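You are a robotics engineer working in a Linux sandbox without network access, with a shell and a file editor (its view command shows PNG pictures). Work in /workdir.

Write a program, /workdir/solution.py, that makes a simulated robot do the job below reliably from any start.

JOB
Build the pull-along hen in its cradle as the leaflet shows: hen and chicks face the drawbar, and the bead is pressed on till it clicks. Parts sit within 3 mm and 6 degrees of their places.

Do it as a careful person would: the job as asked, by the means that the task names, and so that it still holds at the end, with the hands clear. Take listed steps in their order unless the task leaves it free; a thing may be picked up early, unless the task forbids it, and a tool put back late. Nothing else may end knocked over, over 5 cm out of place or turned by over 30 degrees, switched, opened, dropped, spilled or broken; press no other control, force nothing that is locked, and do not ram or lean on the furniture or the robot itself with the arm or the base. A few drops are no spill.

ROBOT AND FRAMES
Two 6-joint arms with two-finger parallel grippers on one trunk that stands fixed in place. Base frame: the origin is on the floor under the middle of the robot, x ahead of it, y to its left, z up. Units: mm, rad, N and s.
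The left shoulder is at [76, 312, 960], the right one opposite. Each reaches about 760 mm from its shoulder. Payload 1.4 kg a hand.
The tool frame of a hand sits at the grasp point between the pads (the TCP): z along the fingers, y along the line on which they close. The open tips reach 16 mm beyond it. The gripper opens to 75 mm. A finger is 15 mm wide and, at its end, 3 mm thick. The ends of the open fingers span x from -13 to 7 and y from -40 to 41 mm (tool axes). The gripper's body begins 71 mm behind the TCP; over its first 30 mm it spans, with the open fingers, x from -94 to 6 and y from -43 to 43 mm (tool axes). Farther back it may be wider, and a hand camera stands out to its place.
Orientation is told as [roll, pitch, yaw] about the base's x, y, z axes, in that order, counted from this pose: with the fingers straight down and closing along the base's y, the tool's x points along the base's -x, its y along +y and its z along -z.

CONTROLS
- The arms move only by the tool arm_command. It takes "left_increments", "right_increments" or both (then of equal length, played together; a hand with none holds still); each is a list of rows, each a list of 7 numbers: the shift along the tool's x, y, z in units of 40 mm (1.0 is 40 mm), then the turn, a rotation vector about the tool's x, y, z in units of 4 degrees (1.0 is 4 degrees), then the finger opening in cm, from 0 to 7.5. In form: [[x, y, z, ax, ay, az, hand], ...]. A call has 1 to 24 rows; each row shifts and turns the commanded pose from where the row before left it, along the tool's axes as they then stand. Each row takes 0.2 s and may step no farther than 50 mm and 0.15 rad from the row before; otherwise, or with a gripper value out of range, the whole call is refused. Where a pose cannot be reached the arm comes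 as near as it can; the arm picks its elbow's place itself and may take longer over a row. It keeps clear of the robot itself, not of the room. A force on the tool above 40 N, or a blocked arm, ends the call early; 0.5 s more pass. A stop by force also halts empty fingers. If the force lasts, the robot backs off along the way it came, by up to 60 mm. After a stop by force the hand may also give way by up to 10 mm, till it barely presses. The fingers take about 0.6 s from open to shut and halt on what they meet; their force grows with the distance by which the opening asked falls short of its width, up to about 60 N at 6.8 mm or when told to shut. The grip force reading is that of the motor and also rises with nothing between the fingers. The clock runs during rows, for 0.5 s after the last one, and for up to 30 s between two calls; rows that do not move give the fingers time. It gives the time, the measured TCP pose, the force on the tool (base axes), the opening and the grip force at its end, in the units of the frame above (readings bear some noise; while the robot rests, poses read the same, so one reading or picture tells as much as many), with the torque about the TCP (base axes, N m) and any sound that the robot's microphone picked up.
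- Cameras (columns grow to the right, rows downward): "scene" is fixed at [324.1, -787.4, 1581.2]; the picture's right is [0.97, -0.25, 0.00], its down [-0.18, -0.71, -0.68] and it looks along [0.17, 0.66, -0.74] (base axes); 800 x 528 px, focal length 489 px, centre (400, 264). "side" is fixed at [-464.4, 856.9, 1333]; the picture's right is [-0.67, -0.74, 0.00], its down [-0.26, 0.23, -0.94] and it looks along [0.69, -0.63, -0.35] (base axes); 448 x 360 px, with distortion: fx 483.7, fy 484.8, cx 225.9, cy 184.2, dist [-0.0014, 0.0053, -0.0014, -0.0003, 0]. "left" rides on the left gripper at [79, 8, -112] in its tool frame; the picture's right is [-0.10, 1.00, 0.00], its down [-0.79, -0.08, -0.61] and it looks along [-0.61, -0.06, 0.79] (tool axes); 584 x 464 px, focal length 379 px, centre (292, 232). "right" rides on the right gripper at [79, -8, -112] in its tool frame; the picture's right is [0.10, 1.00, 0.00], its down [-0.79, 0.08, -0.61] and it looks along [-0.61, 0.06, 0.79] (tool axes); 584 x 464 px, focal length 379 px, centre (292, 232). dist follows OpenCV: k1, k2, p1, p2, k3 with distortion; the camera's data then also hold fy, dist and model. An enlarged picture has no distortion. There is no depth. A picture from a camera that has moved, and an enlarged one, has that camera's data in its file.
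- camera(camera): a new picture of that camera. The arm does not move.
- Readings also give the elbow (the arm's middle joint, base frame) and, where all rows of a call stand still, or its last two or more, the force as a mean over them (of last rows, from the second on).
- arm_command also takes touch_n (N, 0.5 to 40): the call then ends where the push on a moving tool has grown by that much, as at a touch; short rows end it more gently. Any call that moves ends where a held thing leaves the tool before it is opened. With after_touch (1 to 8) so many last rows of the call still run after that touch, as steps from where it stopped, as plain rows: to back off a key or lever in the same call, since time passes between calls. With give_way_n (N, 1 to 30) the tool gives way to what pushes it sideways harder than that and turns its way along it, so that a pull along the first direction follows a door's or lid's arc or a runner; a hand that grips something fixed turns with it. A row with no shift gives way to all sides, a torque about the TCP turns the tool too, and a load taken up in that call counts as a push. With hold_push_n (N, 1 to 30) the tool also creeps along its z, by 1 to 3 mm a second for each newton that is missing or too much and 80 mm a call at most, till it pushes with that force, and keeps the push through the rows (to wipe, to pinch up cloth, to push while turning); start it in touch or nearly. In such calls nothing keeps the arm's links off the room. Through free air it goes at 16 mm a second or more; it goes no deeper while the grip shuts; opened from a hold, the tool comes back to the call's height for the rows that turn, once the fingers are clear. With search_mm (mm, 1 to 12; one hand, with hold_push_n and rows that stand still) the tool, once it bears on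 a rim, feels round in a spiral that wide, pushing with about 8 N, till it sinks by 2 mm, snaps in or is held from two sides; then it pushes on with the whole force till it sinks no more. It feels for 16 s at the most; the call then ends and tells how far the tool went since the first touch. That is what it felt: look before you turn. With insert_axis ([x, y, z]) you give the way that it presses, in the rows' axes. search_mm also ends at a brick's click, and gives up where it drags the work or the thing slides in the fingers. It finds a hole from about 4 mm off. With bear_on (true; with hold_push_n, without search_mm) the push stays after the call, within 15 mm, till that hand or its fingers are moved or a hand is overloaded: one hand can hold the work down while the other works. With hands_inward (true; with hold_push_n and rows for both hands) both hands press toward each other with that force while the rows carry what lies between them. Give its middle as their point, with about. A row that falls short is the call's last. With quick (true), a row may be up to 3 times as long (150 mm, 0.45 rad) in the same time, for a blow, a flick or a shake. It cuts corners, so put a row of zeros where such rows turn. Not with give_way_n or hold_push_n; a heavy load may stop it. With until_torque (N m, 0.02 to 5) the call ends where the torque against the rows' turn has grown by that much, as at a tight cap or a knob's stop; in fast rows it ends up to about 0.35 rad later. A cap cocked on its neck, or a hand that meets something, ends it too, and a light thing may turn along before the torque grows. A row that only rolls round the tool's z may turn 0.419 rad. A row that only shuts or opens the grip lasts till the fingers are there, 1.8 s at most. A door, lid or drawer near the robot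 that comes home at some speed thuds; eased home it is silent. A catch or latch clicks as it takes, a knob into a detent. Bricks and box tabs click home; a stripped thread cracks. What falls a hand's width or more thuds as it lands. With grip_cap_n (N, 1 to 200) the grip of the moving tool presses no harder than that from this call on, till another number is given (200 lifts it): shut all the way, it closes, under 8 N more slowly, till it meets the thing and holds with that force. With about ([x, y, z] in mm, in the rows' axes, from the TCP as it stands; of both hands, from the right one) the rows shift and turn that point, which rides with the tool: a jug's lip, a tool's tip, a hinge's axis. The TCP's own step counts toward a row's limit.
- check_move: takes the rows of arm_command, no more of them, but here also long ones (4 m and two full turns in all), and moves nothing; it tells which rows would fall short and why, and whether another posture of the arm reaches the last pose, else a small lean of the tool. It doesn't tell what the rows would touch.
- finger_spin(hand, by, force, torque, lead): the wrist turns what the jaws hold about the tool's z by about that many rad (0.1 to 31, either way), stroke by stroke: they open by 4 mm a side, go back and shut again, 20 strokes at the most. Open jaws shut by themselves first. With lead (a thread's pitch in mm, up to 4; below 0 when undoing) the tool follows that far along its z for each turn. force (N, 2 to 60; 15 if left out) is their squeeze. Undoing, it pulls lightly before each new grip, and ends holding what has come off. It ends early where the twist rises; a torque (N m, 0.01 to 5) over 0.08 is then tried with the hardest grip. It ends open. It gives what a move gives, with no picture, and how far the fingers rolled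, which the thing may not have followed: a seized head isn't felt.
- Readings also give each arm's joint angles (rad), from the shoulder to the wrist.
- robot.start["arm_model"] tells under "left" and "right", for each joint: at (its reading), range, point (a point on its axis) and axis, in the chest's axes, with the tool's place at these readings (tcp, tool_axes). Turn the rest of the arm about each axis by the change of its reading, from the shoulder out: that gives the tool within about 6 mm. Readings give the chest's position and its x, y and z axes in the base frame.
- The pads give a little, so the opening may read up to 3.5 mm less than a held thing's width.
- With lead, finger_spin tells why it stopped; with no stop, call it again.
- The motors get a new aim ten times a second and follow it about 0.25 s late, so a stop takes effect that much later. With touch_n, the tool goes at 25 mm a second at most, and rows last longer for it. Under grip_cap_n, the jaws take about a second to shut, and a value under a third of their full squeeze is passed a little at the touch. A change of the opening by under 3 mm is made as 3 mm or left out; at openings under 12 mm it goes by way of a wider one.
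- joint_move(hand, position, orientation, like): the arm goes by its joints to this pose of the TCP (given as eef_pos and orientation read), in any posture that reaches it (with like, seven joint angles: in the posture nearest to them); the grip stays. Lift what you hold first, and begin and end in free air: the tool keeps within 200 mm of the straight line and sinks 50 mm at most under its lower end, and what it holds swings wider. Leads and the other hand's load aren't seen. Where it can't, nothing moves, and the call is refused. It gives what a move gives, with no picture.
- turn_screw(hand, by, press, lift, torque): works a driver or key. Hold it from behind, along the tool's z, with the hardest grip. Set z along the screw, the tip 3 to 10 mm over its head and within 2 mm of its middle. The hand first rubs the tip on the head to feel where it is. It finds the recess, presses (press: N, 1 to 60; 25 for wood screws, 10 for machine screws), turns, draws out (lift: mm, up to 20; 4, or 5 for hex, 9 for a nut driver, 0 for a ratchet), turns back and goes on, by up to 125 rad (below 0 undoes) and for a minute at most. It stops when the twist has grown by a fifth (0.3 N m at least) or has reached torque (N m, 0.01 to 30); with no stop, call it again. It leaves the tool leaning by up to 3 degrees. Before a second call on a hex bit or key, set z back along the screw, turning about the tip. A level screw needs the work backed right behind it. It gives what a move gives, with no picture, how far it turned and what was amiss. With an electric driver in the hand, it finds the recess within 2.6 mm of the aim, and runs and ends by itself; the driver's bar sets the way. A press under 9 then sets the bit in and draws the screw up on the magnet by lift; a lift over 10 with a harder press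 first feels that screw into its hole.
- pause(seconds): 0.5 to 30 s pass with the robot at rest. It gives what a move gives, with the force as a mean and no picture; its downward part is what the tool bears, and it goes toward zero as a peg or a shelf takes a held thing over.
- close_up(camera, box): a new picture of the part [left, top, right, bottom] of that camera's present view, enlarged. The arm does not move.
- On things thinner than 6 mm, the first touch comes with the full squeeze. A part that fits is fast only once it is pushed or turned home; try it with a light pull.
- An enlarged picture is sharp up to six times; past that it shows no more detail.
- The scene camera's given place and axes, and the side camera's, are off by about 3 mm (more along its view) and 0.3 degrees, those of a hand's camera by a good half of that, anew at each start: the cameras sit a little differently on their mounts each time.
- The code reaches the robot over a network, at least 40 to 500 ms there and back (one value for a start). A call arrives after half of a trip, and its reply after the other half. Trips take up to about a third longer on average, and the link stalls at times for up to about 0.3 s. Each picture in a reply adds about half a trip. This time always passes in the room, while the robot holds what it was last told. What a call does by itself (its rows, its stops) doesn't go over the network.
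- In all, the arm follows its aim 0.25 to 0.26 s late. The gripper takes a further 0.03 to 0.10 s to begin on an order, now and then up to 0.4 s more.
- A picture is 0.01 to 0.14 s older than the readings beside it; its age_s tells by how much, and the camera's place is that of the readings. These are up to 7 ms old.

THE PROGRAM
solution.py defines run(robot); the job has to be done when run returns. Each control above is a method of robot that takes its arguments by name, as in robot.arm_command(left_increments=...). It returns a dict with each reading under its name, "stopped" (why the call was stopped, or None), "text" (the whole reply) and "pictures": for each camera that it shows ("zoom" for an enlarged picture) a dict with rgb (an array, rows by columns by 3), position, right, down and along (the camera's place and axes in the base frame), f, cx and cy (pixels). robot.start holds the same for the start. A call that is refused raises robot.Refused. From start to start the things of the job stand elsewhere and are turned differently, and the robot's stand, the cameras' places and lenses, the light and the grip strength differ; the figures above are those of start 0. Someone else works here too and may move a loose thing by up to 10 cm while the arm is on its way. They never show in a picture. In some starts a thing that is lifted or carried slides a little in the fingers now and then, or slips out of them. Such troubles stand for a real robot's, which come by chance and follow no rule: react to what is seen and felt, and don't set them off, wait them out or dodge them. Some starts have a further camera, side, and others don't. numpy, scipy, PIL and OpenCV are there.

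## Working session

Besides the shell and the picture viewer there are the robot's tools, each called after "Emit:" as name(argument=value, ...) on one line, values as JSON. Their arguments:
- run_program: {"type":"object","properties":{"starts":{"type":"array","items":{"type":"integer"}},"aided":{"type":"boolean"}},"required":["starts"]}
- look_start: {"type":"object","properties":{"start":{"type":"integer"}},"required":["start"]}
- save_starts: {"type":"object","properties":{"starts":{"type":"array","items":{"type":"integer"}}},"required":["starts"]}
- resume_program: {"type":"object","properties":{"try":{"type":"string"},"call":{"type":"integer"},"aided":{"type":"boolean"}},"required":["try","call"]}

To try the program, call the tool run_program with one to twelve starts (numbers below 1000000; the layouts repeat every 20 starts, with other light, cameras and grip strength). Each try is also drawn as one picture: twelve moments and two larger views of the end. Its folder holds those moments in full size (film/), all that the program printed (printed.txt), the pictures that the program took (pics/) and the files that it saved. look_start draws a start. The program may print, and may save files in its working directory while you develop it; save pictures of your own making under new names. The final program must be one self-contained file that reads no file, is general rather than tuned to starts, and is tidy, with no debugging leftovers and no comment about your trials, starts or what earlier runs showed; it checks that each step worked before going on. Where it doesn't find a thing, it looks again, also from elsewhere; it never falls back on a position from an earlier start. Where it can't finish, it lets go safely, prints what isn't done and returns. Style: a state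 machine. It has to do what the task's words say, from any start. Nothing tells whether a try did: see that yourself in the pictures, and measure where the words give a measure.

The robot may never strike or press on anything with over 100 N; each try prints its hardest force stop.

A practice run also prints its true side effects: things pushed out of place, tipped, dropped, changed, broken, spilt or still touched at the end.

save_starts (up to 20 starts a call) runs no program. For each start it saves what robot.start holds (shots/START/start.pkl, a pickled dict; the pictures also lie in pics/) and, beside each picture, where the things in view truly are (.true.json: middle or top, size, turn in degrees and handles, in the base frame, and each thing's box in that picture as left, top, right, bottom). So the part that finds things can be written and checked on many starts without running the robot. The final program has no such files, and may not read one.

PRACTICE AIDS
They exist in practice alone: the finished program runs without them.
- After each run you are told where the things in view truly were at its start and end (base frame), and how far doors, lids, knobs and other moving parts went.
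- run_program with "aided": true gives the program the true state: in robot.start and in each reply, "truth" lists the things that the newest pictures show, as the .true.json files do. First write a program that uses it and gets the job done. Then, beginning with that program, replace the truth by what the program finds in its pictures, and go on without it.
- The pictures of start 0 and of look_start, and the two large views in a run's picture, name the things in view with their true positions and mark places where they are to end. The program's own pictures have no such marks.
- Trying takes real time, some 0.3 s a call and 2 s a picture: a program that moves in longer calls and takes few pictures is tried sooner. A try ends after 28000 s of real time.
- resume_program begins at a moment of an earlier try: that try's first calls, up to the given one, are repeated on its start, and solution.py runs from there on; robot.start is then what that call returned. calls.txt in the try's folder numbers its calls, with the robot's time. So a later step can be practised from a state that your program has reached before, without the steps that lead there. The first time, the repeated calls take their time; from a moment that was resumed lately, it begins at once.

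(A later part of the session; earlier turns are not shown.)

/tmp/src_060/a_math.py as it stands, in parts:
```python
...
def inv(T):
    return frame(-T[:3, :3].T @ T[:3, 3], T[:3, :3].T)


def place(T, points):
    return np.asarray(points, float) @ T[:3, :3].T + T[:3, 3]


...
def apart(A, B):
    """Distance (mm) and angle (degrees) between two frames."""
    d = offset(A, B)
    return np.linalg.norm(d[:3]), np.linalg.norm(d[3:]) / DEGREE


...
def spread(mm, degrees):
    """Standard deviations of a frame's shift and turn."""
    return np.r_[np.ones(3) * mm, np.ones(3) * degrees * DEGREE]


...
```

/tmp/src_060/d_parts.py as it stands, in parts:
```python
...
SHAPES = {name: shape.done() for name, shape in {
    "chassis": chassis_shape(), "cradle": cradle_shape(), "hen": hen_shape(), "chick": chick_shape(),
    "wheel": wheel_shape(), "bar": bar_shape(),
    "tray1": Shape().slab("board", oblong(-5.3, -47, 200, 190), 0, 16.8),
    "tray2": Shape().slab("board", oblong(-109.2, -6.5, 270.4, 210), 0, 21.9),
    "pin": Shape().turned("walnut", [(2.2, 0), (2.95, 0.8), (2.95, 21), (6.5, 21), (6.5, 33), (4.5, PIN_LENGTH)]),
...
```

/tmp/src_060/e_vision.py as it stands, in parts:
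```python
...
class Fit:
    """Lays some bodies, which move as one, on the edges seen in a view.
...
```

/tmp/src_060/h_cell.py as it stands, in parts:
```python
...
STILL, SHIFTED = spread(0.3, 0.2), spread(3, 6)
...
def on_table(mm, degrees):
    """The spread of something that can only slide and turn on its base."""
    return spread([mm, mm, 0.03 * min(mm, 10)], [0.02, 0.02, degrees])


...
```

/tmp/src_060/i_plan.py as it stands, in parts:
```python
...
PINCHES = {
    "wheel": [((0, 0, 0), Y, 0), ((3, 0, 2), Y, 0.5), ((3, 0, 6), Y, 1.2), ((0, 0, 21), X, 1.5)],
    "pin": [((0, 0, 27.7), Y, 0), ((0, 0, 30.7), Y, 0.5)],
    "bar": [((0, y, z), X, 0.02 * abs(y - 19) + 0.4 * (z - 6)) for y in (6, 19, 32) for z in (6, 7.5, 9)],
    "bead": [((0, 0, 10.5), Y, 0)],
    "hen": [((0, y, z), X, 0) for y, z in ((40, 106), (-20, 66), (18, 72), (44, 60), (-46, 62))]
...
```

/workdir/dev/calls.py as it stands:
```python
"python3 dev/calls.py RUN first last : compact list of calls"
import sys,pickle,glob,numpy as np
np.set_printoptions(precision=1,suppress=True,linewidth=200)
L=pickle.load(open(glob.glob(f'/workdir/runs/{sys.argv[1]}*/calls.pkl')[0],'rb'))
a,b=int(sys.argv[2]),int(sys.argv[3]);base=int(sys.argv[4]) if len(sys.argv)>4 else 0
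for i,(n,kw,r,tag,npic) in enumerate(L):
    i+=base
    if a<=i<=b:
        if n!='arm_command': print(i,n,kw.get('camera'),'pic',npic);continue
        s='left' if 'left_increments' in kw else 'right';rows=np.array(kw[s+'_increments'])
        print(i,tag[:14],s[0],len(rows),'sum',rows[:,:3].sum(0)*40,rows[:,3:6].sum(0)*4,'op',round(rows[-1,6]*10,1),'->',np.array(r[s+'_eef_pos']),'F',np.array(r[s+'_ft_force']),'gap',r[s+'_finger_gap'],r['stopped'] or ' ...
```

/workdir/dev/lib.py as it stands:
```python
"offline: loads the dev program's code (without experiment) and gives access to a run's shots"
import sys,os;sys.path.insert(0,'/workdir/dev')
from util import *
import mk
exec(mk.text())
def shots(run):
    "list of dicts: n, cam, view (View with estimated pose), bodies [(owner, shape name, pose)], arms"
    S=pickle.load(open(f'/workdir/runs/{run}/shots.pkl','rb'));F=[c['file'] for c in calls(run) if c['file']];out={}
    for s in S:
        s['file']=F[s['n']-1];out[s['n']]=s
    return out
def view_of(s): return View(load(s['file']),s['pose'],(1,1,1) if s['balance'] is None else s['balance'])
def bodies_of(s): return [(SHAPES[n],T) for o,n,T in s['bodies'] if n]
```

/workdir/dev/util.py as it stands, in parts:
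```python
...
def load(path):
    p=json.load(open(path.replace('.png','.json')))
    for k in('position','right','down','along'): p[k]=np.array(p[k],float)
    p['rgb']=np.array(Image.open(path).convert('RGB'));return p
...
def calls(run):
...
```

View /tmp/a.png

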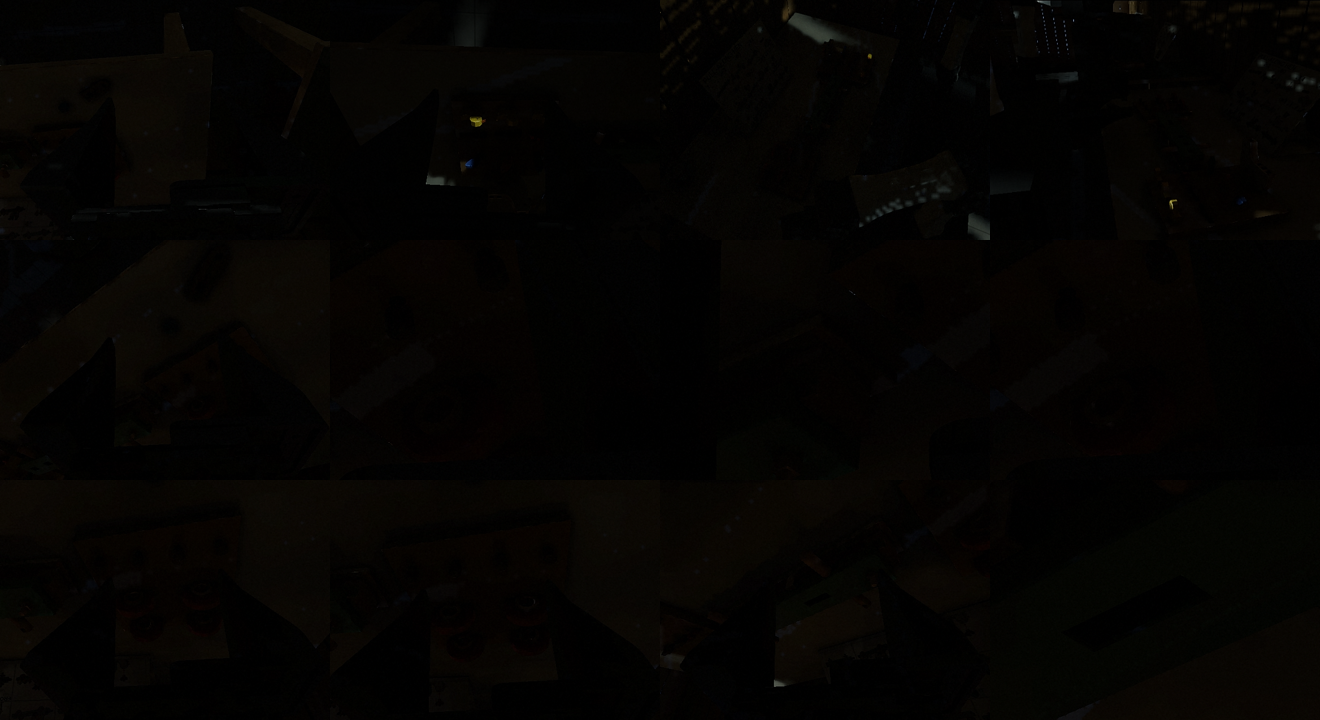

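```bash
cd /workdir && dev/v 060_start107 800 836 "." | cut -c1-150 | head -90; dev/v 060_start107 965 977 "."| cut -c1-150 | head -30
```

```text
= line_up 806 p250
 # settle right 0 calls miss [0.3 0.1 -0.1]
 #251 right chassis exp 277 cnt 278 sup 0.99 sure 0.99 det 0.86 d [0.2 0.5 0.2 0 0 0] sd [0.1 0.1 0.1] 
 #252 left chassis exp 613 cnt 111 sup 1.00 sure 1.00 det 0.98 d [0 0 0 0 0 0] sd [0.1 0.3 0.1] 
 #251 right hen exp 246 cnt 239 sup 0.99 sure 0.99 det 0.86 d [0 0.1 0 0 0 0] sd [0.2 0.1 0.1] 
 #252 left hen exp 421 cnt 303 sup 0.92 sure 0.92 det 0.89 d [0 0 0 0 0 0] sd [0.1 0.1 0] 
 #251 right blue exp 93 cnt 88 sup 0.93 sure 0.93 det 0.63 d [0.3 0.1 0 0 -0.1 -0.2] sd [0.3 0.1 0.1] 
 #252 left blue exp 82 cnt 72 sup 0.86 sure 0.87 det 0.78 d [-0.7 -0.2 0.1 0 0.5 0] sd [0.2 0.3 0.2] 
 watch [0 -0.3 19.0 0 0.3 -0.4] hold [-1.0 -0.3 0.2 -0.2 1.0 0.1] ch [0 0.2 0]
= enter 808 p252
 # settle right 1 calls miss [0.1 0.7 0.3]
 advance F 0 -> [-0.2 0.2 8.6 0 -0.1 0.2] read [0.1 -0.1 2.1]
 #253 right chassis exp 300 cnt 297 sup 0.98 sure 0.98 det 0.89 d [-0.4 0 -1.1 0 0 0.2] sd [0.1 0.1 0.1] 
 #254 left chassis exp 604 cnt 111 sup 1.00 sure 1.00 det 0.97 d [0.1 0 0 0 0 0] sd [0.1 0.4 0.1] 
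 #253 right hen exp 264 cnt 251 sup 0.99 sure 0.99 det 0.88 d [0 0.1 -0.1 0 0 0.1] sd [0.3 0.1 0.1] 
 #254 left hen exp 405 cnt 287 sup 0.91 sure 0.91 det 0.87 d [0 0 0 0 0 0.2] sd [0.1 0.1 0] 
 #253 right blue exp 81 cnt 71 sup 0.90 sure 0.92 det 0.60 d [0.5 0 0 0 -0.3 -0.2] sd [0.5 0.1 0.1] 
 #254 left blue exp 71 cnt 61 sup 0.90 sure 0.90 det 0.82 d [-0.5 -0.1 0 -0.1 0.4 0.2] sd [0.2 0.3 0.2] 
 watch [-0.1 0 9.7 0 0 -0.1] hold [-1.1 -0.3 0.2 -0.3 1.2 0.1] ch [0 0.2 0]
= push 813 p254
 advance F 1.5 -> [-2.5 -1.1 0 -0.4 0.7 0.2] read [-1.5 0.4 0.7]
 #255 right chassis exp 319 cnt 308 sup 0.95 sure 0.95 det 0.84 d [0.2 -0.5 -0.2 0 -0.7 0.1] sd [0.1 0.1 0.1] 
 #256 left chassis exp 606 cnt 108 sup 1.00 sure 1.00 det 0.98 d [0.4 0.1 0 0 0 0] sd [0.1 0.4 0.2] 
 #255 right hen exp 284 cnt 253 sup 0.99 sure 0.99 det 0.89 d [0 0.4 1.0 1.0 -1.3 -0.7] sd [0.3 0.1 0.1] 
 #256 left hen exp 414 cnt 312 sup 0.89 sure 0.89 det 0.85 d [-0.2 -0.4 0.2 0.2 -0.5 0] sd [0.1 0.1 0] 
 #255 right blue exp 67 cnt 56 sup 0.88 sure 0.94 det 0.58 d [0.1 0.1 0 0.1 0 0] sd [0.5 0.1 0.1] 
 #256 left blue exp 59 cnt 55 sup 0.93 sure 0.93 det 0.92 d [-0.6 -0.1 -0.1 0 0 -0.1] sd [0.2 0.3 0.3] 
 watch [0.2 0.4 0 -1.4 2.9 0.7] hold [-1.4 -0.3 0.1 -0.3 1.2 0] ch [-0.2 -0.4 0]
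= release 816 p256
= check 818 p256
 #257 left chassis exp 559 cnt 116 sup 1.00 sure 1.00 det 0.98 d [0.6 0.2 0 0 0 0] sd [0.2 0.4 0.2] 
 #258 right chassis exp 408 cnt 363 sup 0.89 sure 0.89 det 0.78 d [0.2 1.1 0 0.1 0 0.1] sd [0.1 0.1 0] 
 #257 left hen exp 405 cnt 232 sup 0.95 sure 0.95 det 0.90 d [-0.1 0 -0.4 -0.7 1.1 0.4] sd [0.1 0.1 0] 
 #258 right hen exp 353 cnt 247 sup 0.98 sure 0.98 det 0.88 d [-0.2 -0.4 0 0 0 0] sd [0.2 0.1 0.1] 
 #257 left blue exp 81 cnt 72 sup 0.96 sure 0.97 det 0.95 d [0.1 0.3 -0.7 2.4 0 -0.2] sd [0.4 0.7 0.3] 
 #258 right blue exp 77 cnt 73 sup 0.97 sure 0.97 det 0.67 d [0 0 0 0.2 0 0] sd [0.3 0.1 0.1] 
 judge blue feather left right GOOD [0.1 0.2 -0.6 2.6 0 -0.1]
= choose 820 p258
 -> orange feather right cost 9.1 grip w 21.9 dir [0.4 0.1 -0.9]
= reach 820 p258
 #259 right tray2 exp 313 cnt 232 sup 1.00 sure 1.00 det 1.00 d [0.4 1.3 0.1 0 0 0.2] sd [0.2 0.1 0.3] 
 #259 right orange exp 39 cnt 41 sup 1.00 sure 1.00 det 0.99 d [0.1 0 0.1 0.1 -0.1 0] sd [0.5 0.2 0.5] 
= grasp 824 p259
 # settle right 1 calls miss [0.7 -0.4 0.7]
 #260 right tray2 exp 488 cnt 385 sup 1.00 sure 1.00 det 1.00 d [-0.1 -0.3 -0.2 0 0 0] sd [0.2 0.1 0.2] 
 #260 right orange exp 48 cnt 47 sup 1.00 sure 1.00 det 0.97 d [0 -0.1 -0.1 0 0 0.2] sd [0.5 0.2 0.4] 
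 # settle right 1 calls miss [-0.5 0.1 0]
 #261 right orange exp 56 cnt 49 sup 0.83 sure 0.83 det 0.76 d [0.8 -4.5 0.2 -6.1 -0.3 0.6] sd [0.7 0.2 0.5] 
 in hand [1.0 -1.2 0.6 -5.3 0.2 3.1] gap 19.9 width 21.9
= route 833 p261
 -> orange feather right cost 5.9 put orange feather [0 0 0 -2.5 0 0]
= approach 833 p261
APPROACH: the right arm was stopped: stopped in row 13 (right hand): the held thing left the tool; the commanded pose is now the measured one
= recover 835 p261
= search 835 p261
 # viewpoint right 0.8
 #262 right right exp 103 cnt 103 sup 0.99 sure 0.99 det 0.66 d [-0.3 0 0 0 0 0] sd [0.1 0.1 0.2] 
 #262 right cradle exp 167 cnt 155 sup 0.98 sure 0.98 det 0.70 d [-0.2 0 0 0 0 -0.1] sd [0.2 0.1 0.4] 
 #262 right chassis exp 158 cnt 75 sup 1.00 sure 1.00 det 0.63 d [0 0 0 0 0 -0.2] sd [0.2 0.2 0.4] 
 # viewpoint left 0.4
 #263 left left exp 88 cnt 85 sup 0.98 sure 0.98 det 0.61 d [-0.3 0 0 0 0 0] sd [0.1 0.1 0.2] 
 #263 left cradle exp 418 cnt 394 sup 0.97 sure 0.97 det 0.90 d [-0.3 0.4 -0.7 0 0.1 -0.2] sd [0.1 0.1 0.1] 
 #263 left chassis exp 401 cnt 93 sup 0.92 sure 0.92 det 0.94 d [-0.1 0 0 0 0 0] sd [0.2 0.3 0.2] 
 #263 left tray2 exp 159 cnt 20 sup 0.23 sure 0.07 det 0.26 d [0 0 0 0 0 0] sd [0.4 0.4 0.3] 
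 #263 left tray2 exp 159 cnt 21 sup 0.25 sure 0.09 det 0.28 d [21.1 8.1 0 0 0 2.1] sd [2.4 3.2 0.5] 
 # viewpoint right 0.7
 #265 right right exp 103 cnt 97 sup 0.94 sure 0.94 det 0.65 d [-0.3 0 0 0 0 0] sd [0.1 0.1 0.2] 
 #265 right chassis exp 60 cnt 55 sup 1.00 sure 1.00 det 0.87 d [-0.7 0.1 0 0 0 -0.1] sd [0.2 0.2 0.3] 
 #265 right tray2 exp 66 cnt 9 sup 0.14 sure 0.14 det 0.13 d [0 0 0 0 0 0] sd [0.5 0.2 0.6] 
 #265 right tray2 exp 66 cnt 13 sup 0.36 sure 0.36 det 0.35 d [-19.8 33.4 0 0 0 1.2] sd [1.4 0.2 0.7] 
 # viewpoint left 0.2
 #266 left left exp 105 cnt 103 sup 0.98 sure 0.98 det 0.71 d [-0.3 0 0 0 0 0] sd [0.1 0 0.2] 
 #266 left chassis exp 310 cnt 219 sup 0.90 sure 0.92 det 0.89 d [-0.1 0.4 -0.2 0 0 0] sd [0.2 0.2 0.3] 
 #266 left tray2 exp 80 cnt 14 sup 0.24 sure 0.24 det 0.28 d [0 0 0 0 0 0] sd [0.5 0.4 0.5] 
 #266 left tray2 exp 80 cnt 22 sup 0.31 sure 0.30 det 0.27 d [15.5 28.3 0 0 0 -1.1] sd [2.2 1.5 0.7] 
TRUE STUDY orange [694. -312. 775.] pic 269 None cpu 5
 # viewpoint right 0.7
 #270 right right exp 103 cnt 100 sup 0.97 sure 0.97 det 0.70 d [-0.3 0 0 0 0 0] sd [0.1 0.1 0.2] 
 #270 right chassis exp 15 cnt 14 sup 1.00 sure 1.00 det 0.56 d [0 0.2 0 0 0 0] sd [0.5 0.3 0.5] 
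 #270 right tray2 exp 73 cnt 12 sup 0.17 sure 0.17 det 0.19 d [0 -0.1 0.1 0 0 0] sd [0.4 0.3 0.6] 
 #270 right tray2 exp 73 cnt 23 sup 0.28 sure 0.28 det 0.24 d [-8.3 24.7 0 0 0 0] sd [0.6 0.5 0.8] 
 # viewpoint left 0.0
TRUE STUDY orange [718. -340. 767.] pic 273 -> [698. -313. 781.] up [0 0.5 -0.8] sure 0 rival 0.7 cpu 7
 # viewpoint right 0.7
 #274 right right exp 103 cnt 102 sup 0.99 sure 0.99 det 0.65 d [-0.2 0 0 0 0 0] sd [0.1 0.1 0.2] 
 #274 right cradle exp 361 cnt 341 sup 0.97 sure 0.97 det 0.76 d [0.4 -1. 0.2 0 0 -0.2] sd [0.1 0.1 0.2] 
 #274 right chassis exp 340 cnt 163 sup 0.98 sure 0.98 det 0.72 d [0 -0.1 0.1 0 0 -0.2] sd [0.1 0.1 0.3] 
 # viewpoint left 0.4
 #275 left left exp 105 cnt 105 sup 1.00 sure 1.00 det 0.73 d [-0.2 0 0 0 0 0] sd [0.1 0 0.2] 
 #275 left chassis exp 293 cnt 283 sup 0.94 sure 0.94 det 0.80 d [-0.9 -0.5 0 -0.1 0.1 0] sd [0.2 0.1 0.2] 
= choose 971 p341
 -> orange feather right cost 18.6 grip w 9.9 dir [0.6 -0.3 -0.6]
= reach 971 p341
 #342 right orange exp 33 cnt 2 sup 0.05 sure 0.15 det 0.08 d [-7.3 -1.0 0.1 0.5 -1.8 -2.0] sd [0.5 3.1 1.8] 
 #342 right orange exp 33 cnt 15 sup 0.29 sure 0.38 det 0.17 d [-9.2 -1.4 0.6 0.8 10.3 -0.1] sd [0.6 4.1 2.5] 
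REACH: the orange is not where it was
= recover 976 p342
= search 976 p342
 # viewpoint right 0.8
 #343 right right exp 103 cnt 100 sup 0.97 sure 0.97 det 0.70 d [-0.1 0 0 0 0 0] sd [0.1 0.1 0.2] 
 #343 right tray2 exp 75 cnt 13 sup 0.18 sure 0.18 det 0.18 d [0 0 0 0 0 0] sd [0.5 0.5 0.6] 
 #343 right tray2 exp 75 cnt 16 sup 0.31 sure 0.31 det 0.34 d [-7.4 -27.9 0 0 0 -1.7] sd [1.0 0.4 0.7] 
 #343 right cradle exp 58 cnt 56 sup 1.00 sure 1.00 det 0.96 d [0.1 -0.5 0 -0.1 0 0.1] sd [0.4 0.2 0.4] 
 #343 right chassis exp 37 cnt 36 sup 1.00 sure 1.00 det 0.92 d [0 0 0 0 0 0] sd [0.3 0.3 0.4] 
 # viewpoint left 0.3
 #344 left left exp 105 cnt 104 sup 0.99 sure 0.99 det 0.72 d [-0.1 0 0 0 0 0] sd [0.1 0 0.2] 
 #344 left chassis exp 373 cnt 262 sup 0.90 sure 0.95 det 0.93 d [1.6 1.9 0.8 0.2 0 0.1] sd [0.2 0.2 0.2] 
 #344 left cradle exp 503 cnt 120 sup 0.95 sure 0.95 det 0.85 d [-0.4 0 -0.3 0 0 0] sd [0.3 0.4 0.3] 
 #344 left tray2 exp 59 cnt 16 sup 0.27 sure 0.19 det 0.29 d [0 0 0 0 0 0] sd [0.4 0.4 0.4] 
 #344 left tray2 exp 59 cnt 21 sup 0.32 sure 0.23 det 0.29 d [13.0 2.8 0 0 0 -0.7] sd [2.2 2.8 0.6] 
 # viewpoint right 0.8
 #346 right right exp 103 cnt 99 sup 0.96 sure 0.96 det 0.66 d [-0.1 0 0 0 0 0] sd [0.1 0.1 0.2] 
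 #346 right chassis exp 16 cnt 15 sup 0.94 sure 0.94 det 0.78 d [0.1 0.1 0 0 0 0] sd [0.5 0.3 0.5] 
 #346 right tray2 exp 55 cnt 2 sup 0.04 sure 0.04 det 0.08 d [0 0 0 0 0 0] sd [0.4 0.3 0.5] 
 #346 right tray2 exp 55 cnt 20 sup 0.77 sure 0.77 det 0.73 d [-11.1 -40.3 0 0 0 -2.9] sd [2.0 0.3 0.7] 
 # viewpoint left 0.3
 #347 left left exp 77 cnt 77 sup 1.00 sure 1.00 det 0.68 d [-0.1 0 0 0 0 0] sd [0.1 0 0.2] 
 #347 left chassis exp 311 cnt 221 sup 0.90 sure 0.92 det 0.92 d [1.1 0 1.2 0.1 0.1 -0.3] sd [0.2 0.2 0.3] 
 #347 left tray2 exp 39 cnt 13 sup 0.33 sure 0.33 det 0.39 d [0.1 0 0 0 0 0] sd [2.1 0.6 0.6] 
 #347 left tray2 exp 39 cnt 15 sup 0.32 sure 0.32 det 0.42 d [-14.3 33.7 -0.2 0 0 1.9] sd [1.8 1.6 0.8] 
```

View /workdir/runs/060_start107/film.png

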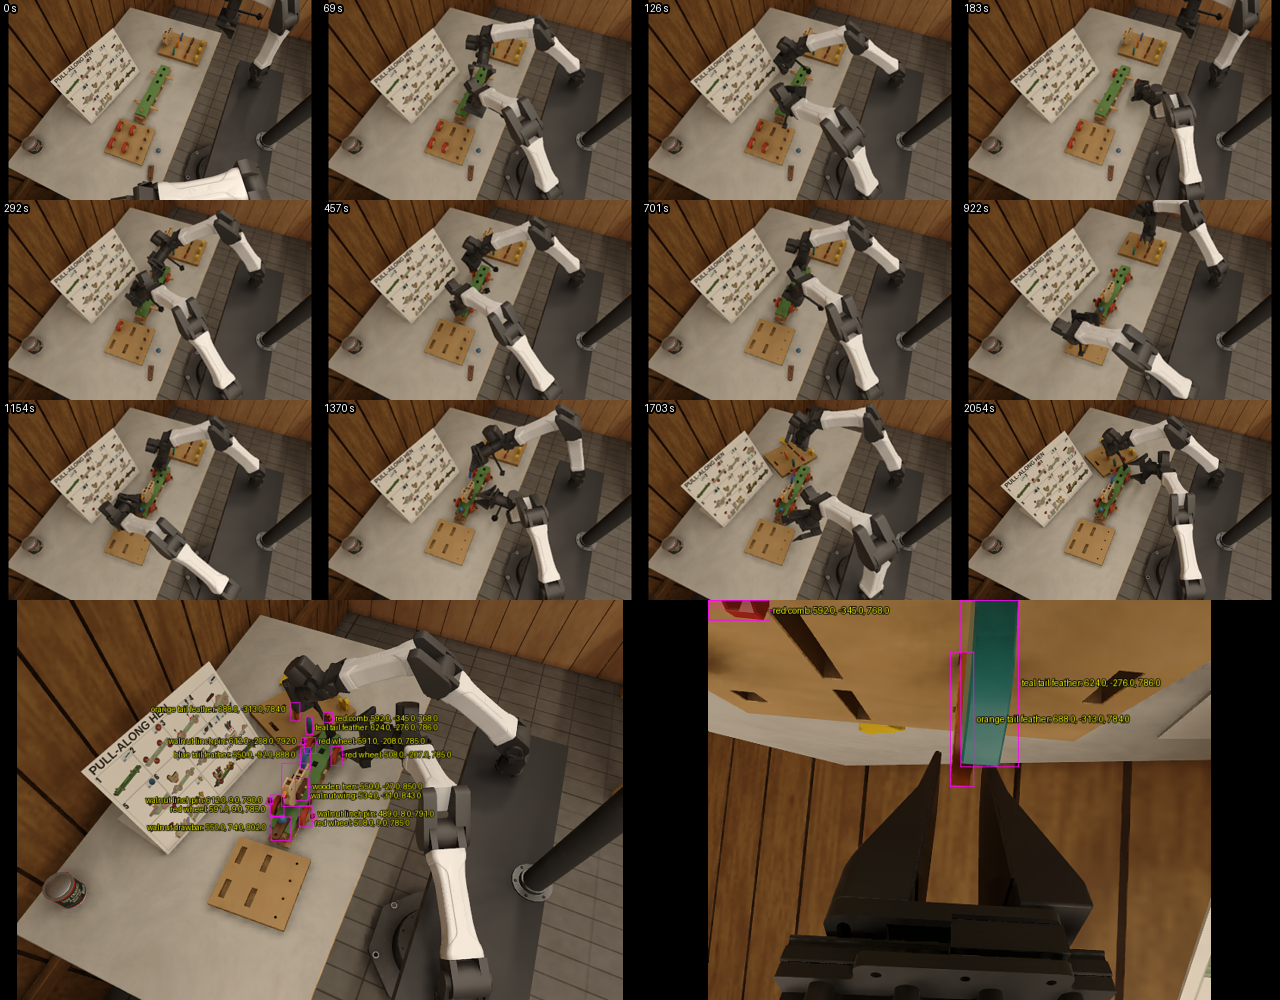

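```bash
cd /workdir && python3 dev/calls.py 060_start107 824 836 | cut -c1-220; cat dev/show.py | head -30; cat src/h_cell.py
```

```text
824 reach orange f r 3 sum [  2.4 -31.4  29.4] [-0.2 -0.3 -1.8] op 31.9 -> [ 536.7 -491.   840. ] F [-5.4  2.4 -0.1] gap 31.6 
825 grasp orange f r 3 sum [0.6 0.7 8.4] [0.3 0.3 0. ] op 31.9 -> [ 539.7 -489.2  833.2] F [-1.2 -0.5  1.6] gap 31.6 
826 camera right pic 260
827 grasp orange f r 3 sum [ 0.  -0.1 10.3] [-0.1  0.1  0. ] op 31.9 -> [ 543.1 -486.5  822.9] F [-6.5  3.1  0.5] gap 31.6 
828 grasp orange f r 3 sum [ 0.1 -0.4  8.8] [0.1 0.1 0.2] op 31.9 -> [ 546.8 -485.4  815.2] F [-4.4  1.1  1. ] gap 31.6 
829 grasp orange f r 2 sum [ 1.3 -1.4  3. ] [-0.3 -0.1 -0. ] op 31.9 -> [ 546.8 -486.7  812.3] F [-2.1  0.6  1.4] gap 31.6 
830 grasp orange f r 1 sum [0. 0. 0.] [0. 0. 0.] op 0.0 -> [ 547.1 -483.9  812.3] F [-5.4  3.5  0.4] gap 19.9 
831 grasp orange f r 2 sum [0. 0. 0.] [0. 0. 0.] op 0.0 -> [ 547.2 -483.8  812.3] F [-5.6  3.6  0.7] gap 19.9 
832 grasp orange f r 6 sum [ -9.1   8.3 -21.4] [-0.9  0.1  0.2] op 0.0 -> [ 541.7 -481.6  824.9] F [ -0.3   1.  -10.1] gap 19.9 
833 camera right pic 261
834 approach orang l 21 sum [ 552.2  202.4 -244.3] [ 20.8  84.3 -75.3] op 75.0 -> [257.3 467.3 995.7] F [ 1.5  0.  -1.1] gap 74.9 
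835 approach orang r 22 sum [ -7.7 413.5 -73.3] [-1.4 -0.8  3.3] op 0.0 -> [ 628.5 -215.5  969.4] F [-1.4 -1.1 -0.8] gap 0.0 stopped in row 13 (right hand): the held thing left the tool; the commanded pose is now the mea
836 search orange  r 1 sum [0. 0. 0.] [0. 0. 0.] op 75.0 -> [ 628.7 -215.5  969.8] F [0.5 0.6 0.6] gap 74.9 
"python3 show.py run out cols scale n[:u0,v0,u1,v1][r] ... ; r = raw"
from lib import *
run,out,cols,s=sys.argv[1],sys.argv[2],int(sys.argv[3]),float(sys.argv[4]);S=shots(run);ims=[]
for a in sys.argv[5:]:
    raw=a.endswith('r');a=a.rstrip('r').split(':');sh=S[int(a[0])];v=view_of(sh)
    im=overlay(v,bodies_of(sh),s,[] if raw else None)
    if a[1:]:
        u0,v0,u1,v1=[int(float(x)*s) for x in a[1].split(',')];im=im[v0:v1,u0:u1].copy()
    cv2.putText(im,f"{a[0]} {sh['cam']}",(4,14),0,.5,(255,255,0),1);ims.append(im)
tile(ims,cols,out)


# ---------------------------------------------------------------- the cell

TABLE, WINDOW = 740.0, 65.0
TABLE_GREY = np.array([165.0, 161.0, 156.0])
FEWEST_EDGES, SURE, PLAIN = 15, 0.55, 0.72
PICTURE_FLOOR = spread(0.12, 0.05)
STILL, SHIFTED = spread(0.3, 0.2), spread(3, 6)
FIXTURES = ("cradle", "chassis", "tray1", "tray2")


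def on_table(mm, degrees):
    """The spread of something that can only slide and turn on its base."""
    return spread([mm, mm, 0.03 * min(mm, 10)], [0.02, 0.02, degrees])


PINCH_POINT = frame([0, 0, 8])
SLID = spread([4, 0.6, 4], [3, 10, 3])


class Thing(Node):
    """A part or a fixture, with its shape. A held part's doubts are given along the hand's axes."""

    def __init__(self, belief, kind, parent, base, sigma):
        super().__init__(belief, parent, base, sigma)
        self.kind, self.shape = kind, SHAPES[kind]
        self.found, self.handled, self.fallen, self.play = True, False, False, sigma
        self.seat = self.origin = None

    @property
    def holder(self):
        return self.parent if isinstance(self.parent, Arm) else None

    @property
    def known(self):
        return all(thing.found for thing in lineage(self))

    @property
    def wander(self):
        """How far it may go when something disturbs it."""
        if self.holder:
            return SLID
        if self.kind == "chassis":
            return spread(1.5, [0.5, 5, 0.4])
        return SHIFTED if self.parent or self.kind not in FIXTURES else on_table(12, 4)

    def _doubt(self, sigma):
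        axes = twists(inv(self.base) @ PINCH_POINT) if self.holder else np.eye(6)
        return axes * sigma ** 2 @ axes.T

    def put(self, parent, base, sigma):
        self.parent, self.base, self.play = parent, base, sigma
        self.belief.fade(self.index, 0, self._doubt(sigma))

    def loosen(self, sigma):
        if not isinstance(self.parent, Thing):
            self.base, self.belief.x[self.index] = self.local, 0
        self.belief.fade(self.index, 1, self._doubt(sigma))

    def jostle(self):
        """It may have moved within the play that it has on its host, and so may they on theirs."""
        for thing in lineage(self)[1:]:
            self.belief.fade(thing.index, 0.7, 0.7 * thing.play)

    def unseat(self):
        if self.seat:
            self.seat.part, self.seat, self.origin = None, None, self.seat


class Camera(Node):
    def __init__(self, belief, name, picture, arm=None):
        if arm is None:
            super().__init__(belief, None, camera_pose(picture), spread([3, 3, 6], 0.4))
        else:
            super().__init__(belief, arm, inv(arm.read) @ camera_pose(picture), spread(2, 0.3))
        self.name, self.balance = name, None
        self.lens = View(picture)
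        self.view(picture)

    def covers(self, point):
        seen = place(inv(self.pose), point)
        return seen[2] > 40 and self.lens.inside(self.lens.pixels(seen), 10)

    def view(self, picture):
        if self.balance is None:
            self.balance = white_balance(View(picture, self.pose))
        return View(picture, self.pose, (1, 1, 1) if self.balance is None else self.balance)


def white_balance(view):
    """Gains that make the table grey, or None if too little of it is seen."""
    spots = np.array([(x, y, TABLE) for x in range(350, 760, 10) for y in range(-600, 450, 10)])
    pixels = view.project(spots)
    pixels = pixels[view.inside(pixels)]
    if len(pixels) < 200:
        return None
    colours = view.sample(pixels[:, None])[:, 0]
    colours = colours[(np.linalg.norm(hues(colours)[:, :2], axis=1) < 0.28)
                      & (colours.mean(1) > 0.6 * np.percentile(colours.mean(1), 80))]
    if len(colours) < 100:
        return None
    grey = np.median(colours, 0)
    return TABLE_GREY / grey


class Cell:
    """The robot, the things on the table, and what is known of them."""

    def __init__(self, robot):
        self.robot, self.belief = robot, Belief()
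        self.arms = {side: Arm(robot, self.belief, side) for side in ("left", "right")}
        self.arms["left"].other, self.arms["right"].other = self.arms["right"], self.arms["left"]
        self.cameras = {name: Camera(self.belief, name, picture, self.arms.get(name))
                        for name, picture in robot.start["pictures"].items()}
        self.things, self.chassis, self.depth = [], None, LEAFLET_FRONT

    def add(self, kind, parent, base, sigma):
        self.things.append(Thing(self.belief, kind, parent, base, sigma))
        return self.things[-1]

    def riding_on(self, node):
        """A thing and all that it carries."""
        return [node] + [t for child in self.things if child.parent is node for t in self.riding_on(child)]

    def obstacles(self, without=(), extra=()):
        return Obstacles([(t.shape, t.pose) for t in self.things if t.known and t not in without] + [*extra], self.depth)

    def bodies(self, camera=None):
        """Everything that a camera can see, by its owner."""
        owned = [(thing, thing.shape, thing.pose) for thing in self.things if thing.known]
        for arm in self.arms.values():
            owned += [(arm, shape, pose) for shape, pose in arm_bodies(arm)
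                      if shape is not SHAPES["lens"] or camera is None or camera.parent is not arm]
        return [owner for owner, _, _ in owned], [(shape, pose) for _, shape, pose in owned]

    def snap(self, name, target=None, window=WINDOW):
        """A new picture; enlarged to so many mm around a point, if one is given."""
        camera = self.cameras[name]
        if target is None:
            return camera, camera.view(self.robot.camera(camera=name)["pictures"][name])
        lens, point = camera.lens, place(inv(camera.pose), target)
        size = np.array([lens.width, lens.height])
        half = size / 2 * np.clip(2 * window * lens.f / max(point[2], 1) / lens.height, 1 / 6, 1)
        middle = np.clip(lens.pixels(point), half, size - half)
        box = [int(round(v)) for v in (*(middle - half), *(middle + half))]
        return camera, camera.view(self.robot.close_up(camera=name, box=box)["pictures"]["zoom"])

    def fit(self, shot, node, slack=STILL, blind=False):
        """Looks for a node, with what it carries, near where it should be; if blind, within slack only."""
        camera, view = shot
        view.pose = camera.pose
        owners, bodies = self.bodies(camera)
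        group = self.riding_on(node) if isinstance(node, Thing) else [node]
        movers, leaders = ([i for i, owner in enumerate(owners) if owner in some] for some in (group, [node]))
        doubt = np.diag(slack ** 2) + (0 if blind else 1.5 * doubt_between(node, camera, node.pose))
        return Fit(view, bodies, movers, node.pose, doubt, None if blind else leaders)

    def learn(self, shot, node):
        """The farther a fit departs from what is known, the more of its edges must bear it out."""
        fit = self.fit(shot, node)
        if min(fit.support, fit.detail + 0.25) < np.interp(apart(fit.start, fit.pose)[0], (2, 4.5), (0, 0.75)):
            fit.sureness = min(fit.sureness, SURE)
        if fit.expected >= FEWEST_EDGES and fit.sureness > SURE:
            self.belief.learn(relative_rows(node, shot[0], fit.start), fit.information, fit.pull, PICTURE_FLOOR)
        return fit

    def measure(self, shots, node):
        """Fits a node in pictures of the same moment, and learns from them.

        It counts as having moved only if that fits them clearly better.
        Tells whether it was found, or None if the pictures leave that open.
        """
        belief, base = self.belief, getattr(node, "base", None)
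        before, outcomes = (belief.x, belief.P), []
        for first in [None, *range(len(shots))]:
            belief.x, belief.P, node.base = before[0].copy(), before[1].copy(), base
            if first is not None:
                node.loosen(node.wander)
            fits = [self.learn(shot, node) for shot in shots[first:] + shots[:first or 0]]
            fits = [fit for fit in fits if fit.expected >= FEWEST_EDGES]
            merit = np.mean([min(fit.support, fit.sureness) for fit in fits] or [0])
            best = max([fit.sureness for fit in fits] or [PLAIN])
            found = None if SURE < best <= PLAIN else bool(best > PLAIN)
            outcomes.append((merit - 0.17 * (first is not None), found, belief.x, belief.P, node.base))
            if first is None and (merit > PLAIN or not fits or not isinstance(node, Thing)):
                break
        if max(outcome[0] for outcome in outcomes) < 0.5:
            outcomes = outcomes[:1]
        _, found, belief.x, belief.P, node.base = max(outcomes, key=lambda outcome: outcome[0])
        return found

    def recalibrate(self):
        """Opens what has been learnt of the arms and the cameras to doubt, and learns it anew from wide views."""
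        for node in (*self.arms.values(), *self.cameras.values()):
            self.belief.fade(node.index, 1, 0.4 * self.belief.first_doubt[node.index])
        for name, camera in self.cameras.items():
            if camera.parent:
                self.look([name], [camera.parent, self.chassis])
            else:
                self.look([name], [self.chassis], self.chassis.pose[:3, 3], 200)

    def look(self, names, nodes, *zoom):
        shots = [self.snap(name, *zoom) for name in names if not zoom or self.cameras[name].covers(zoom[0])]
        return [self.measure(shots, node) for node in nodes]


def lineage(thing):
    """A thing and those it rides on, from the bottom up."""
    return (lineage(thing.parent) if isinstance(thing.parent, Thing) else []) + [thing]


def stack(thing):
    """The same without the cradle, which stays where it is."""
    return [member for member in lineage(thing) if member.kind != "cradle"]
```

```bash
cd /workdir/dev && rm -f /tmp/a.png && python3 show.py 060_start107 /tmp/a.png 2 1 260 261; cat util.py | head -30; cat calls.py
```

```text
import json,glob,pickle,numpy as np,cv2
from PIL import Image
np.set_printoptions(precision=2,suppress=True,linewidth=200)
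NAMES=['ch0','ch1','ch2','ch3','hen','bar','fa','fb','wa','wb','ca','cb','wh','pin']
def load(path):
    p=json.load(open(path.replace('.png','.json')))
    for k in('position','right','down','along'): p[k]=np.array(p[k],float)
    p['rgb']=np.array(Image.open(path).convert('RGB'));return p
def zoom(st,n): return load(sorted(glob.glob(f'/workdir/runs/006_start{st}/pics/*_zoom.png'))[NAMES.index(n)])
def proj(p,P):
    q=np.asarray(P,float)-p['position'];z=q@p['along']
    return np.stack([p['cx']+p['f']*(q@p['right'])/z,p['cy']+p['f']*(q@p['down'])/z],-1)
def back(p,uv,O,n):
    uv=np.atleast_2d(uv);d=np.outer((uv[:,0]-p['cx'])/p['f'],p['right'])+np.outer((uv[:,1]-p['cy'])/p['f'],p['down'])+p['along']
    t=((np.asarray(O)-p['position'])@n)/(d@n);return p['position']+d*t[:,None]
def rect(p,O,a,b,ar,br,s=6,grid=10,gamma=.8):
    A=np.arange(ar[0],ar[1],1/s);B=np.arange(br[1],br[0],-1/s)
    P=np.asarray(O)+A[None,:,None]*np.asarray(a)+B[:,None,None]*np.asarray(b)
    uv=(proj(p,P)-.5).astype(np.float32)
    im=cv2.remap(p['rgb'],uv[...,0],uv[...,1],cv2.INTER_CUBIC)
    im=(255*(im/255.)**gamma).astype(np.uint8);o=im.copy()
    for x in range(int(np.ceil(ar[0]/grid))*grid,int(ar[1])+1,grid):
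        u=int(round((x-ar[0])*s));cv2.line(o,(u,0),(u,im.shape[0]),(0,255,255),1)
    for y in range(int(np.ceil(br[0]/grid))*grid,int(br[1])+1,grid):
        v=int(round((br[1]-y)*s));cv2.line(o,(0,v),(im.shape[1],v),(0,255,255),1)
    im=cv2.addWeighted(im,.72,o,.28,0)
    for x in range(int(np.ceil(ar[0]/grid))*grid,int(ar[1])+1,grid): cv2.putText(im,str(x),(int((x-ar[0])*s)+2,12),0,.38,(255,255,0),1)
    for y in range(int(np.ceil(br[0]/grid))*grid,int(br[1])+1,grid): cv2.putText(im,str(y),(2,int((br[1]-y)*s)-2),0,.38,(255,255,0),1)
    return im
def tile(ims,cols,out):
"python3 dev/calls.py RUN first last : compact list of calls"
import sys,pickle,glob,numpy as np
np.set_printoptions(precision=1,suppress=True,linewidth=200)
L=pickle.load(open(glob.glob(f'/workdir/runs/{sys.argv[1]}*/calls.pkl')[0],'rb'))
a,b=int(sys.argv[2]),int(sys.argv[3]);base=int(sys.argv[4]) if len(sys.argv)>4 else 0
for i,(n,kw,r,tag,npic) in enumerate(L):
    i+=base
    if a<=i<=b:
        if n!='arm_command': print(i,n,kw.get('camera'),'pic',npic);continue
        s='left' if 'left_increments' in kw else 'right';rows=np.array(kw[s+'_increments'])
        print(i,tag[:14],s[0],len(rows),'sum',rows[:,:3].sum(0)*40,rows[:,3:6].sum(0)*4,'op',round(rows[-1,6]*10,1),'->',np.array(r[s+'_eef_pos']),'F',np.array(r[s+'_ft_force']),'gap',r[s+'_finger_gap'],r['stopped'] or '')
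```

View /tmp/a.png

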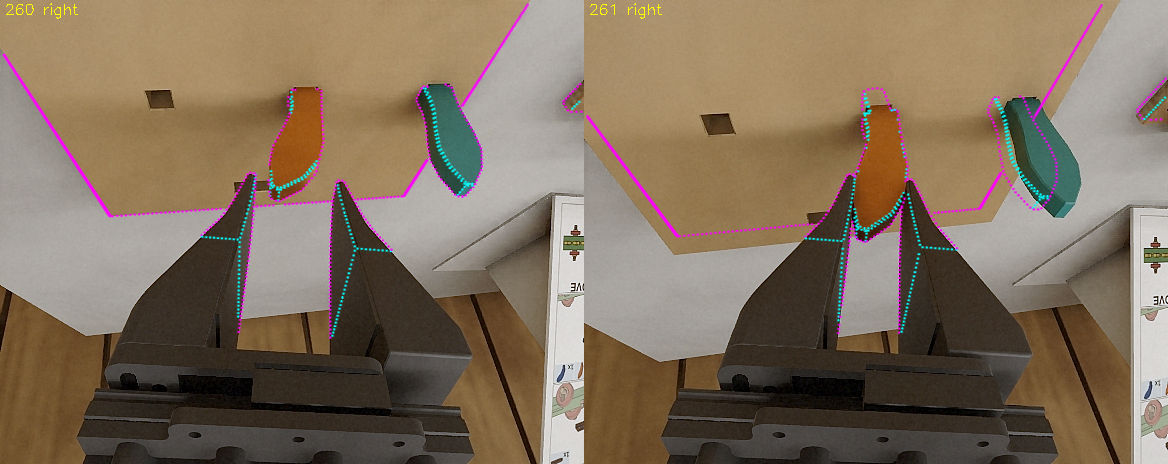

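```bash
cd /workdir/dev && cat > t57.py <<'E'
import sys,pickle,glob,numpy as np
from scipy.spatial.transform import Rotation
np.set_printoptions(precision=1,suppress=True,linewidth=200)
out=[]
for d in sorted(glob.glob('/workdir/runs/060*')+glob.glob('/workdir/runs/05[3-9]*')):
    try: L=pickle.load(open(d+'/calls.pkl','rb'))
    except Exception: continue
    for i,(n,kw,r,tag,npic) in enumerate(L):
        if n=='arm_command' and kw.get('grip_cap_n')==45 and tag.startswith('grasp') and i+3<len(L):
            s='left' if 'left_increments' in kw else 'right';n2,kw2,r2,tag2,_=L[i+2]
            if n2!='arm_command' or s+'_increments' not in kw2 or tag2!=tag: continue
            rows=np.array(kw2[s+'_increments']);r1=L[i+1][2]
            R=Rotation.from_euler('xyz',r1[s+'_orientation']).as_matrix()@np.diag([-1,1,-1.]);cmd=R@rows[:,:3].sum(0)*40
            got=np.array(r2[s+'_eef_pos'])-r1[s+'_eef_pos']
            if cmd[2]<10: continue
            out.append((cmd[2]-got[2],r2[s+'_ft_force'][2],d[-11:],i,tag[6:],cmd,got,r1[s+'_finger_gap'],r2[s+'_finger_gap']))
out.sort(key=lambda o:-o[0]);print(len(out),np.percentile([o[0] for o in out],[1,10,50,90,97]),np.percentile([o[1] for o in out],[1,3,10,50,90]))
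for o in out[:14]: print(f'{o[0]:.1f}',*o[1:])
print();out.sort(key=lambda o:o[1])
for o in out[:8]: print(f'{o[0]:.1f}',*o[1:])
E
python3 t57.py
```

```text
684 [-0.7  1.   2.8  5.7  7.3] [-5.1 -3.9 -3.2 -2.2 -1.1]
12.3 -8.1 053_start36 512 front right linchpin [ 1.3 -1.4 28.8] [-1.1 -0.8 16.5] 11.5 11.5
11.7 -10.1 60_start107 830 orange feather [-0.   4.2 24.3] [-5.5  2.2 12.6] 19.9 19.9
9.0 -3.8 053_start35 565 hen [ 1.1  1.8 26.7] [-2.3  2.  17.7] 48.4 48.2
8.9 -1.2 058_start41 2079 comb [ 5.4 -2.1 26.3] [-0.5 -0.8 17.4] 33.1 33.1
8.8 -4.0 056_start50 531 hen [ 1.5  2.2 26.8] [-0.9  2.4 18. ] 48.5 48.5
8.8 -2.2 60_start106 574 hen [ 1.1  2.1 26.9] [-2.8  2.1 18.1] 48.4 48.4
8.5 -2.1 053_start38 579 hen [ 0.9  0.9 26.9] [-1.8  0.7 18.4] 48.3 48.3
8.5 -0.9 60_start107 537 hen [ 1.7  1.4 26.8] [-1.7  2.2 18.3] 48.4 48.4
8.3 -0.7 058_start40 3873 second chick [ 1.2 -1.9 27. ] [-1.   0.  18.7] 45.6 45.6
8.3 -3.5 60_start110 588 hen [ 0.5 -1.8 27.2] [-2.  -0.6 18.9] 48.4 48.4
8.2 -3.6 056_start23 543 hen [-0.4 -2.7 25.6] [-2.4 -1.9 17.4] 48.3 48.3
8.0 -8.6 059_start42 472 rear left linchpin [-1.5  0.6 11.1] [-3.6  1.7  3.1] 11.5 11.5
8.0 -4.1 053_start30 574 hen [ 1.6  1.1 26.3] [-0.8  2.7 18.3] 48.3 48.3
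8.0 -2.9 058_start42 992 hen [ 1.9  1.3 27.1] [-1.8  2.1 19.1] 48.3 48.3

11.7 -10.1 60_start107 830 orange feather [-0.   4.2 24.3] [-5.5  2.2 12.6] 19.9 19.9
8.0 -8.6 059_start42 472 rear left linchpin [-1.5  0.6 11.1] [-3.6  1.7  3.1] 11.5 11.5
1.6 -8.2 058_start40 406 rear right linchpin [-1.3  1.6 15.5] [ 0.1  3.1 13.9] 11.8 11.8
12.3 -8.1 053_start36 512 front right linchpin [ 1.3 -1.4 28.8] [-1.1 -0.8 16.5] 11.5 11.5
5.9 -7.4 058_start42 708 front right linchpin [ 1.2  1.4 15. ] [0.7 0.8 9.1] 11.5 11.5
6.7 -5.6 60_start103 624 hen [-0.9 -2.2 24.3] [-2.1 -1.4 17.6] 48.4 48.4
6.8 -5.5 058_start42 1058 hen [ 0.7  2.4 22.2] [-0.5  2.7 15.4] 20.5 20.5
6.1 -5.0 60_start108 652 hen [-0.3  1.5 24. ] [-3.8  1.8 17.9] 48.5 48.5
```

```bash
cd /workdir/dev && cat ../src/f_belief.py | sed -n 1,70p; cat > t58.py <<'E'
from lib import *
res=[]
for d in sorted(glob.glob('/workdir/runs/060*'))[int(sys.argv[1])::2]:
    run=d.split('/')[-1];L=pickle.load(open(d+'/calls.pkl','rb'));S=shots(run)
    for i,(n,kw,r,tag,npic) in enumerate(L[:-3]):
        if n=='arm_command' and kw.get('grip_cap_n')==45 and tag.startswith('grasp') and L[i+3][0]=='camera':
            s=S[L[i+3][4]];B=[(SHAPES[b],T) for o,b,T in s['bodies'] if b];N=[b for o,b,T in s['bodies'] if b];tcp=np.array(r[s['cam']+'_eef_pos'])
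            name='tray1' if 'wheel' in tag or 'pin' in tag else 'tray2' if not('bar' in tag or 'bead' in tag) else None
            if not name or abs(tcp[1]+100)<150: continue
            k=N.index(name);T=B[k][1];lo,hi=SHAPES[name].points.min(0),SHAPES[name].points.max(0)
            on=[j for j,(sh,P) in enumerate(B) if N[j] in PINCHES and np.all(place(inv(T),P[:3,3])[:2]>lo[:2]) and np.all(place(inv(T),P[:3,3])[:2]<hi[:2])]
            me=min(on,key=lambda j:np.linalg.norm(place(B[j][1],B[j][0].cloud)-tcp,axis=1).min());on.remove(me);at=place(inv(T),B[me][1][:3,3])
            v=view_of(s);a,b=(Fit(v,B,[k]+on,T,np.diag(sl**2+STILL**2),[k]) for sl in(on_table(3,1.5),spread([4,4,12],4)))
            rise=(place(b.pose,at)-place(T,at))[2];res.append((b.support-a.support,run[-3:],s['n'],tag,a.expected,round(a.support,2),round(b.support,2),round(rise,1),round(apart(a.start,a.pose)[0],1)))
print(len(res))
for r in sorted(res,key=lambda r:-r[0])[:5]+sorted(res,key=lambda r:-r[-2])[:4]+sorted(res,key=lambda r:r[5])[:4]: print(*r[1:])
E
(python3 t58.py 0 > /tmp/l1.txt 2>&1 &); python3 t58.py 1; sleep 8; cat /tmp/l1.txt
```

```text
# ---------------------------------------------------------------- estimating

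class Belief:
    """One Kalman filter over the errors of the arms, the cameras and the things."""

    def __init__(self):
        self.x, self.P, self.first_doubt = np.zeros(0), np.zeros((0, 0)), np.zeros(0)

    def add(self, sigma):
        self.x, self.first_doubt = np.r_[self.x, np.zeros(len(sigma))], np.r_[self.first_doubt, sigma]
        self.P = block_diag(self.P, np.diag(sigma ** 2))
        return np.arange(len(self.x) - len(sigma), len(self.x))

    def fade(self, index, keep, sigma):
        """Keeps a share of what is known of some errors, and adds new doubt: sigmas or a covariance."""
        keep = np.ones(len(index)) * keep
        self.x[index] *= keep
        self.P[index] *= keep[:, None]
        self.P[:, index] *= keep
        self.P[np.ix_(index, index)] += np.diag(sigma ** 2) if sigma.ndim == 1 else sigma

    def learn(self, rows, information, pull, floor):
        """Takes in a measurement of rows @ x that is never better than floor."""
        damping = np.linalg.inv(np.eye(len(rows)) + information * floor ** 2)
        information, pull = damping @ information, damping @ pull
        across = self.P @ rows.T
        gain = across @ np.linalg.inv(np.eye(len(rows)) + information @ rows @ across)
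        self.x += gain @ pull
        self.P -= gain @ information @ across.T
        self.P = (self.P + self.P.T) / 2


class Node:
    """A frame that rides on another, or on the floor, at a roughly known place."""

    def __init__(self, belief, parent, base, sigma):
        self.belief, self.parent, self.base = belief, parent, base
        self.index = belief.add(sigma)

    @property
    def local(self):
        return nudged(self.base, self.belief.x[self.index])

    @property
    def pose(self):
        return self.local if self.parent is None else self.parent.pose @ self.local

    def rows(self):
        """How the frame's twist follows the errors."""
        rows = np.zeros((6, len(self.belief.x))) if self.parent is None else self.parent.rows()
        rows[:, self.index] += twists(self.pose)
        return rows


def relative_rows(node, other, at):
    """How a frame on one node moves against another node with the errors, along its own axes."""
    return twists(inv(at)) @ (node.rows() - (0 if other is None else other.rows()))


def doubt_between(node, other, at):
    rows = relative_rows(node, other, at)
    return rows @ node.belief.P @ rows.T
85
107 261 grasp orange feather 397 0.57 1.0 10.7 9.5
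111 111 grasp rear left linchpin 214 0.84 0.99 2.4 2.0
111 14 grasp rear right wheel 346 0.98 1.0 1.5 3.4
111 40 grasp rear left wheel 183 0.88 0.89 0.3 0.3
107 40 grasp rear left wheel 255 0.98 0.99 1.3 1.8
107 261 grasp orange feather 397 0.57 1.0 10.7 9.5
103 199 grasp hen 49 1.0 1.0 3.2 4.5
103 112 grasp rear right linchpin 185 1.0 1.0 2.4 2.6
109 60 grasp front right wheel 216 1.0 1.0 2.4 5.0
107 261 grasp orange feather 397 0.57 1.0 10.7 9.5
111 111 grasp rear left linchpin 214 0.84 0.99 2.4 2.0
111 40 grasp rear left wheel 183 0.88 0.89 0.3 0.3
103 71 grasp rear left wheel 228 0.91 0.91 0.6 1.3
108
108 136 grasp rear left linchpin 183 0.78 0.96 1.4 0.6
106 105 grasp rear left linchpin 245 0.88 0.98 2.1 1.1
108 15 grasp rear right wheel 252 0.93 1.0 2.5 1.6
106 319 grasp comb 320 0.94 1.0 1.4 4.4
108 41 grasp rear left wheel 261 0.94 0.97 1.1 1.4
108 97 grasp front left wheel 209 1.0 1.0 4.7 10.9
108 63 grasp front right wheel 268 0.98 1.0 3.6 11.1
104 70 grasp front left wheel 194 1.0 1.0 3.1 7.2
100 296 grasp teal feather 136 1.0 1.0 2.8 3.7
108 136 grasp rear left linchpin 183 0.78 0.96 1.4 0.6
106 105 grasp rear left linchpin 245 0.88 0.98 2.1 1.1
102 310 grasp comb 251 0.91 0.92 0.2 1.2
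108 15 grasp rear right wheel 252 0.93 1.0 2.5 1.6
```

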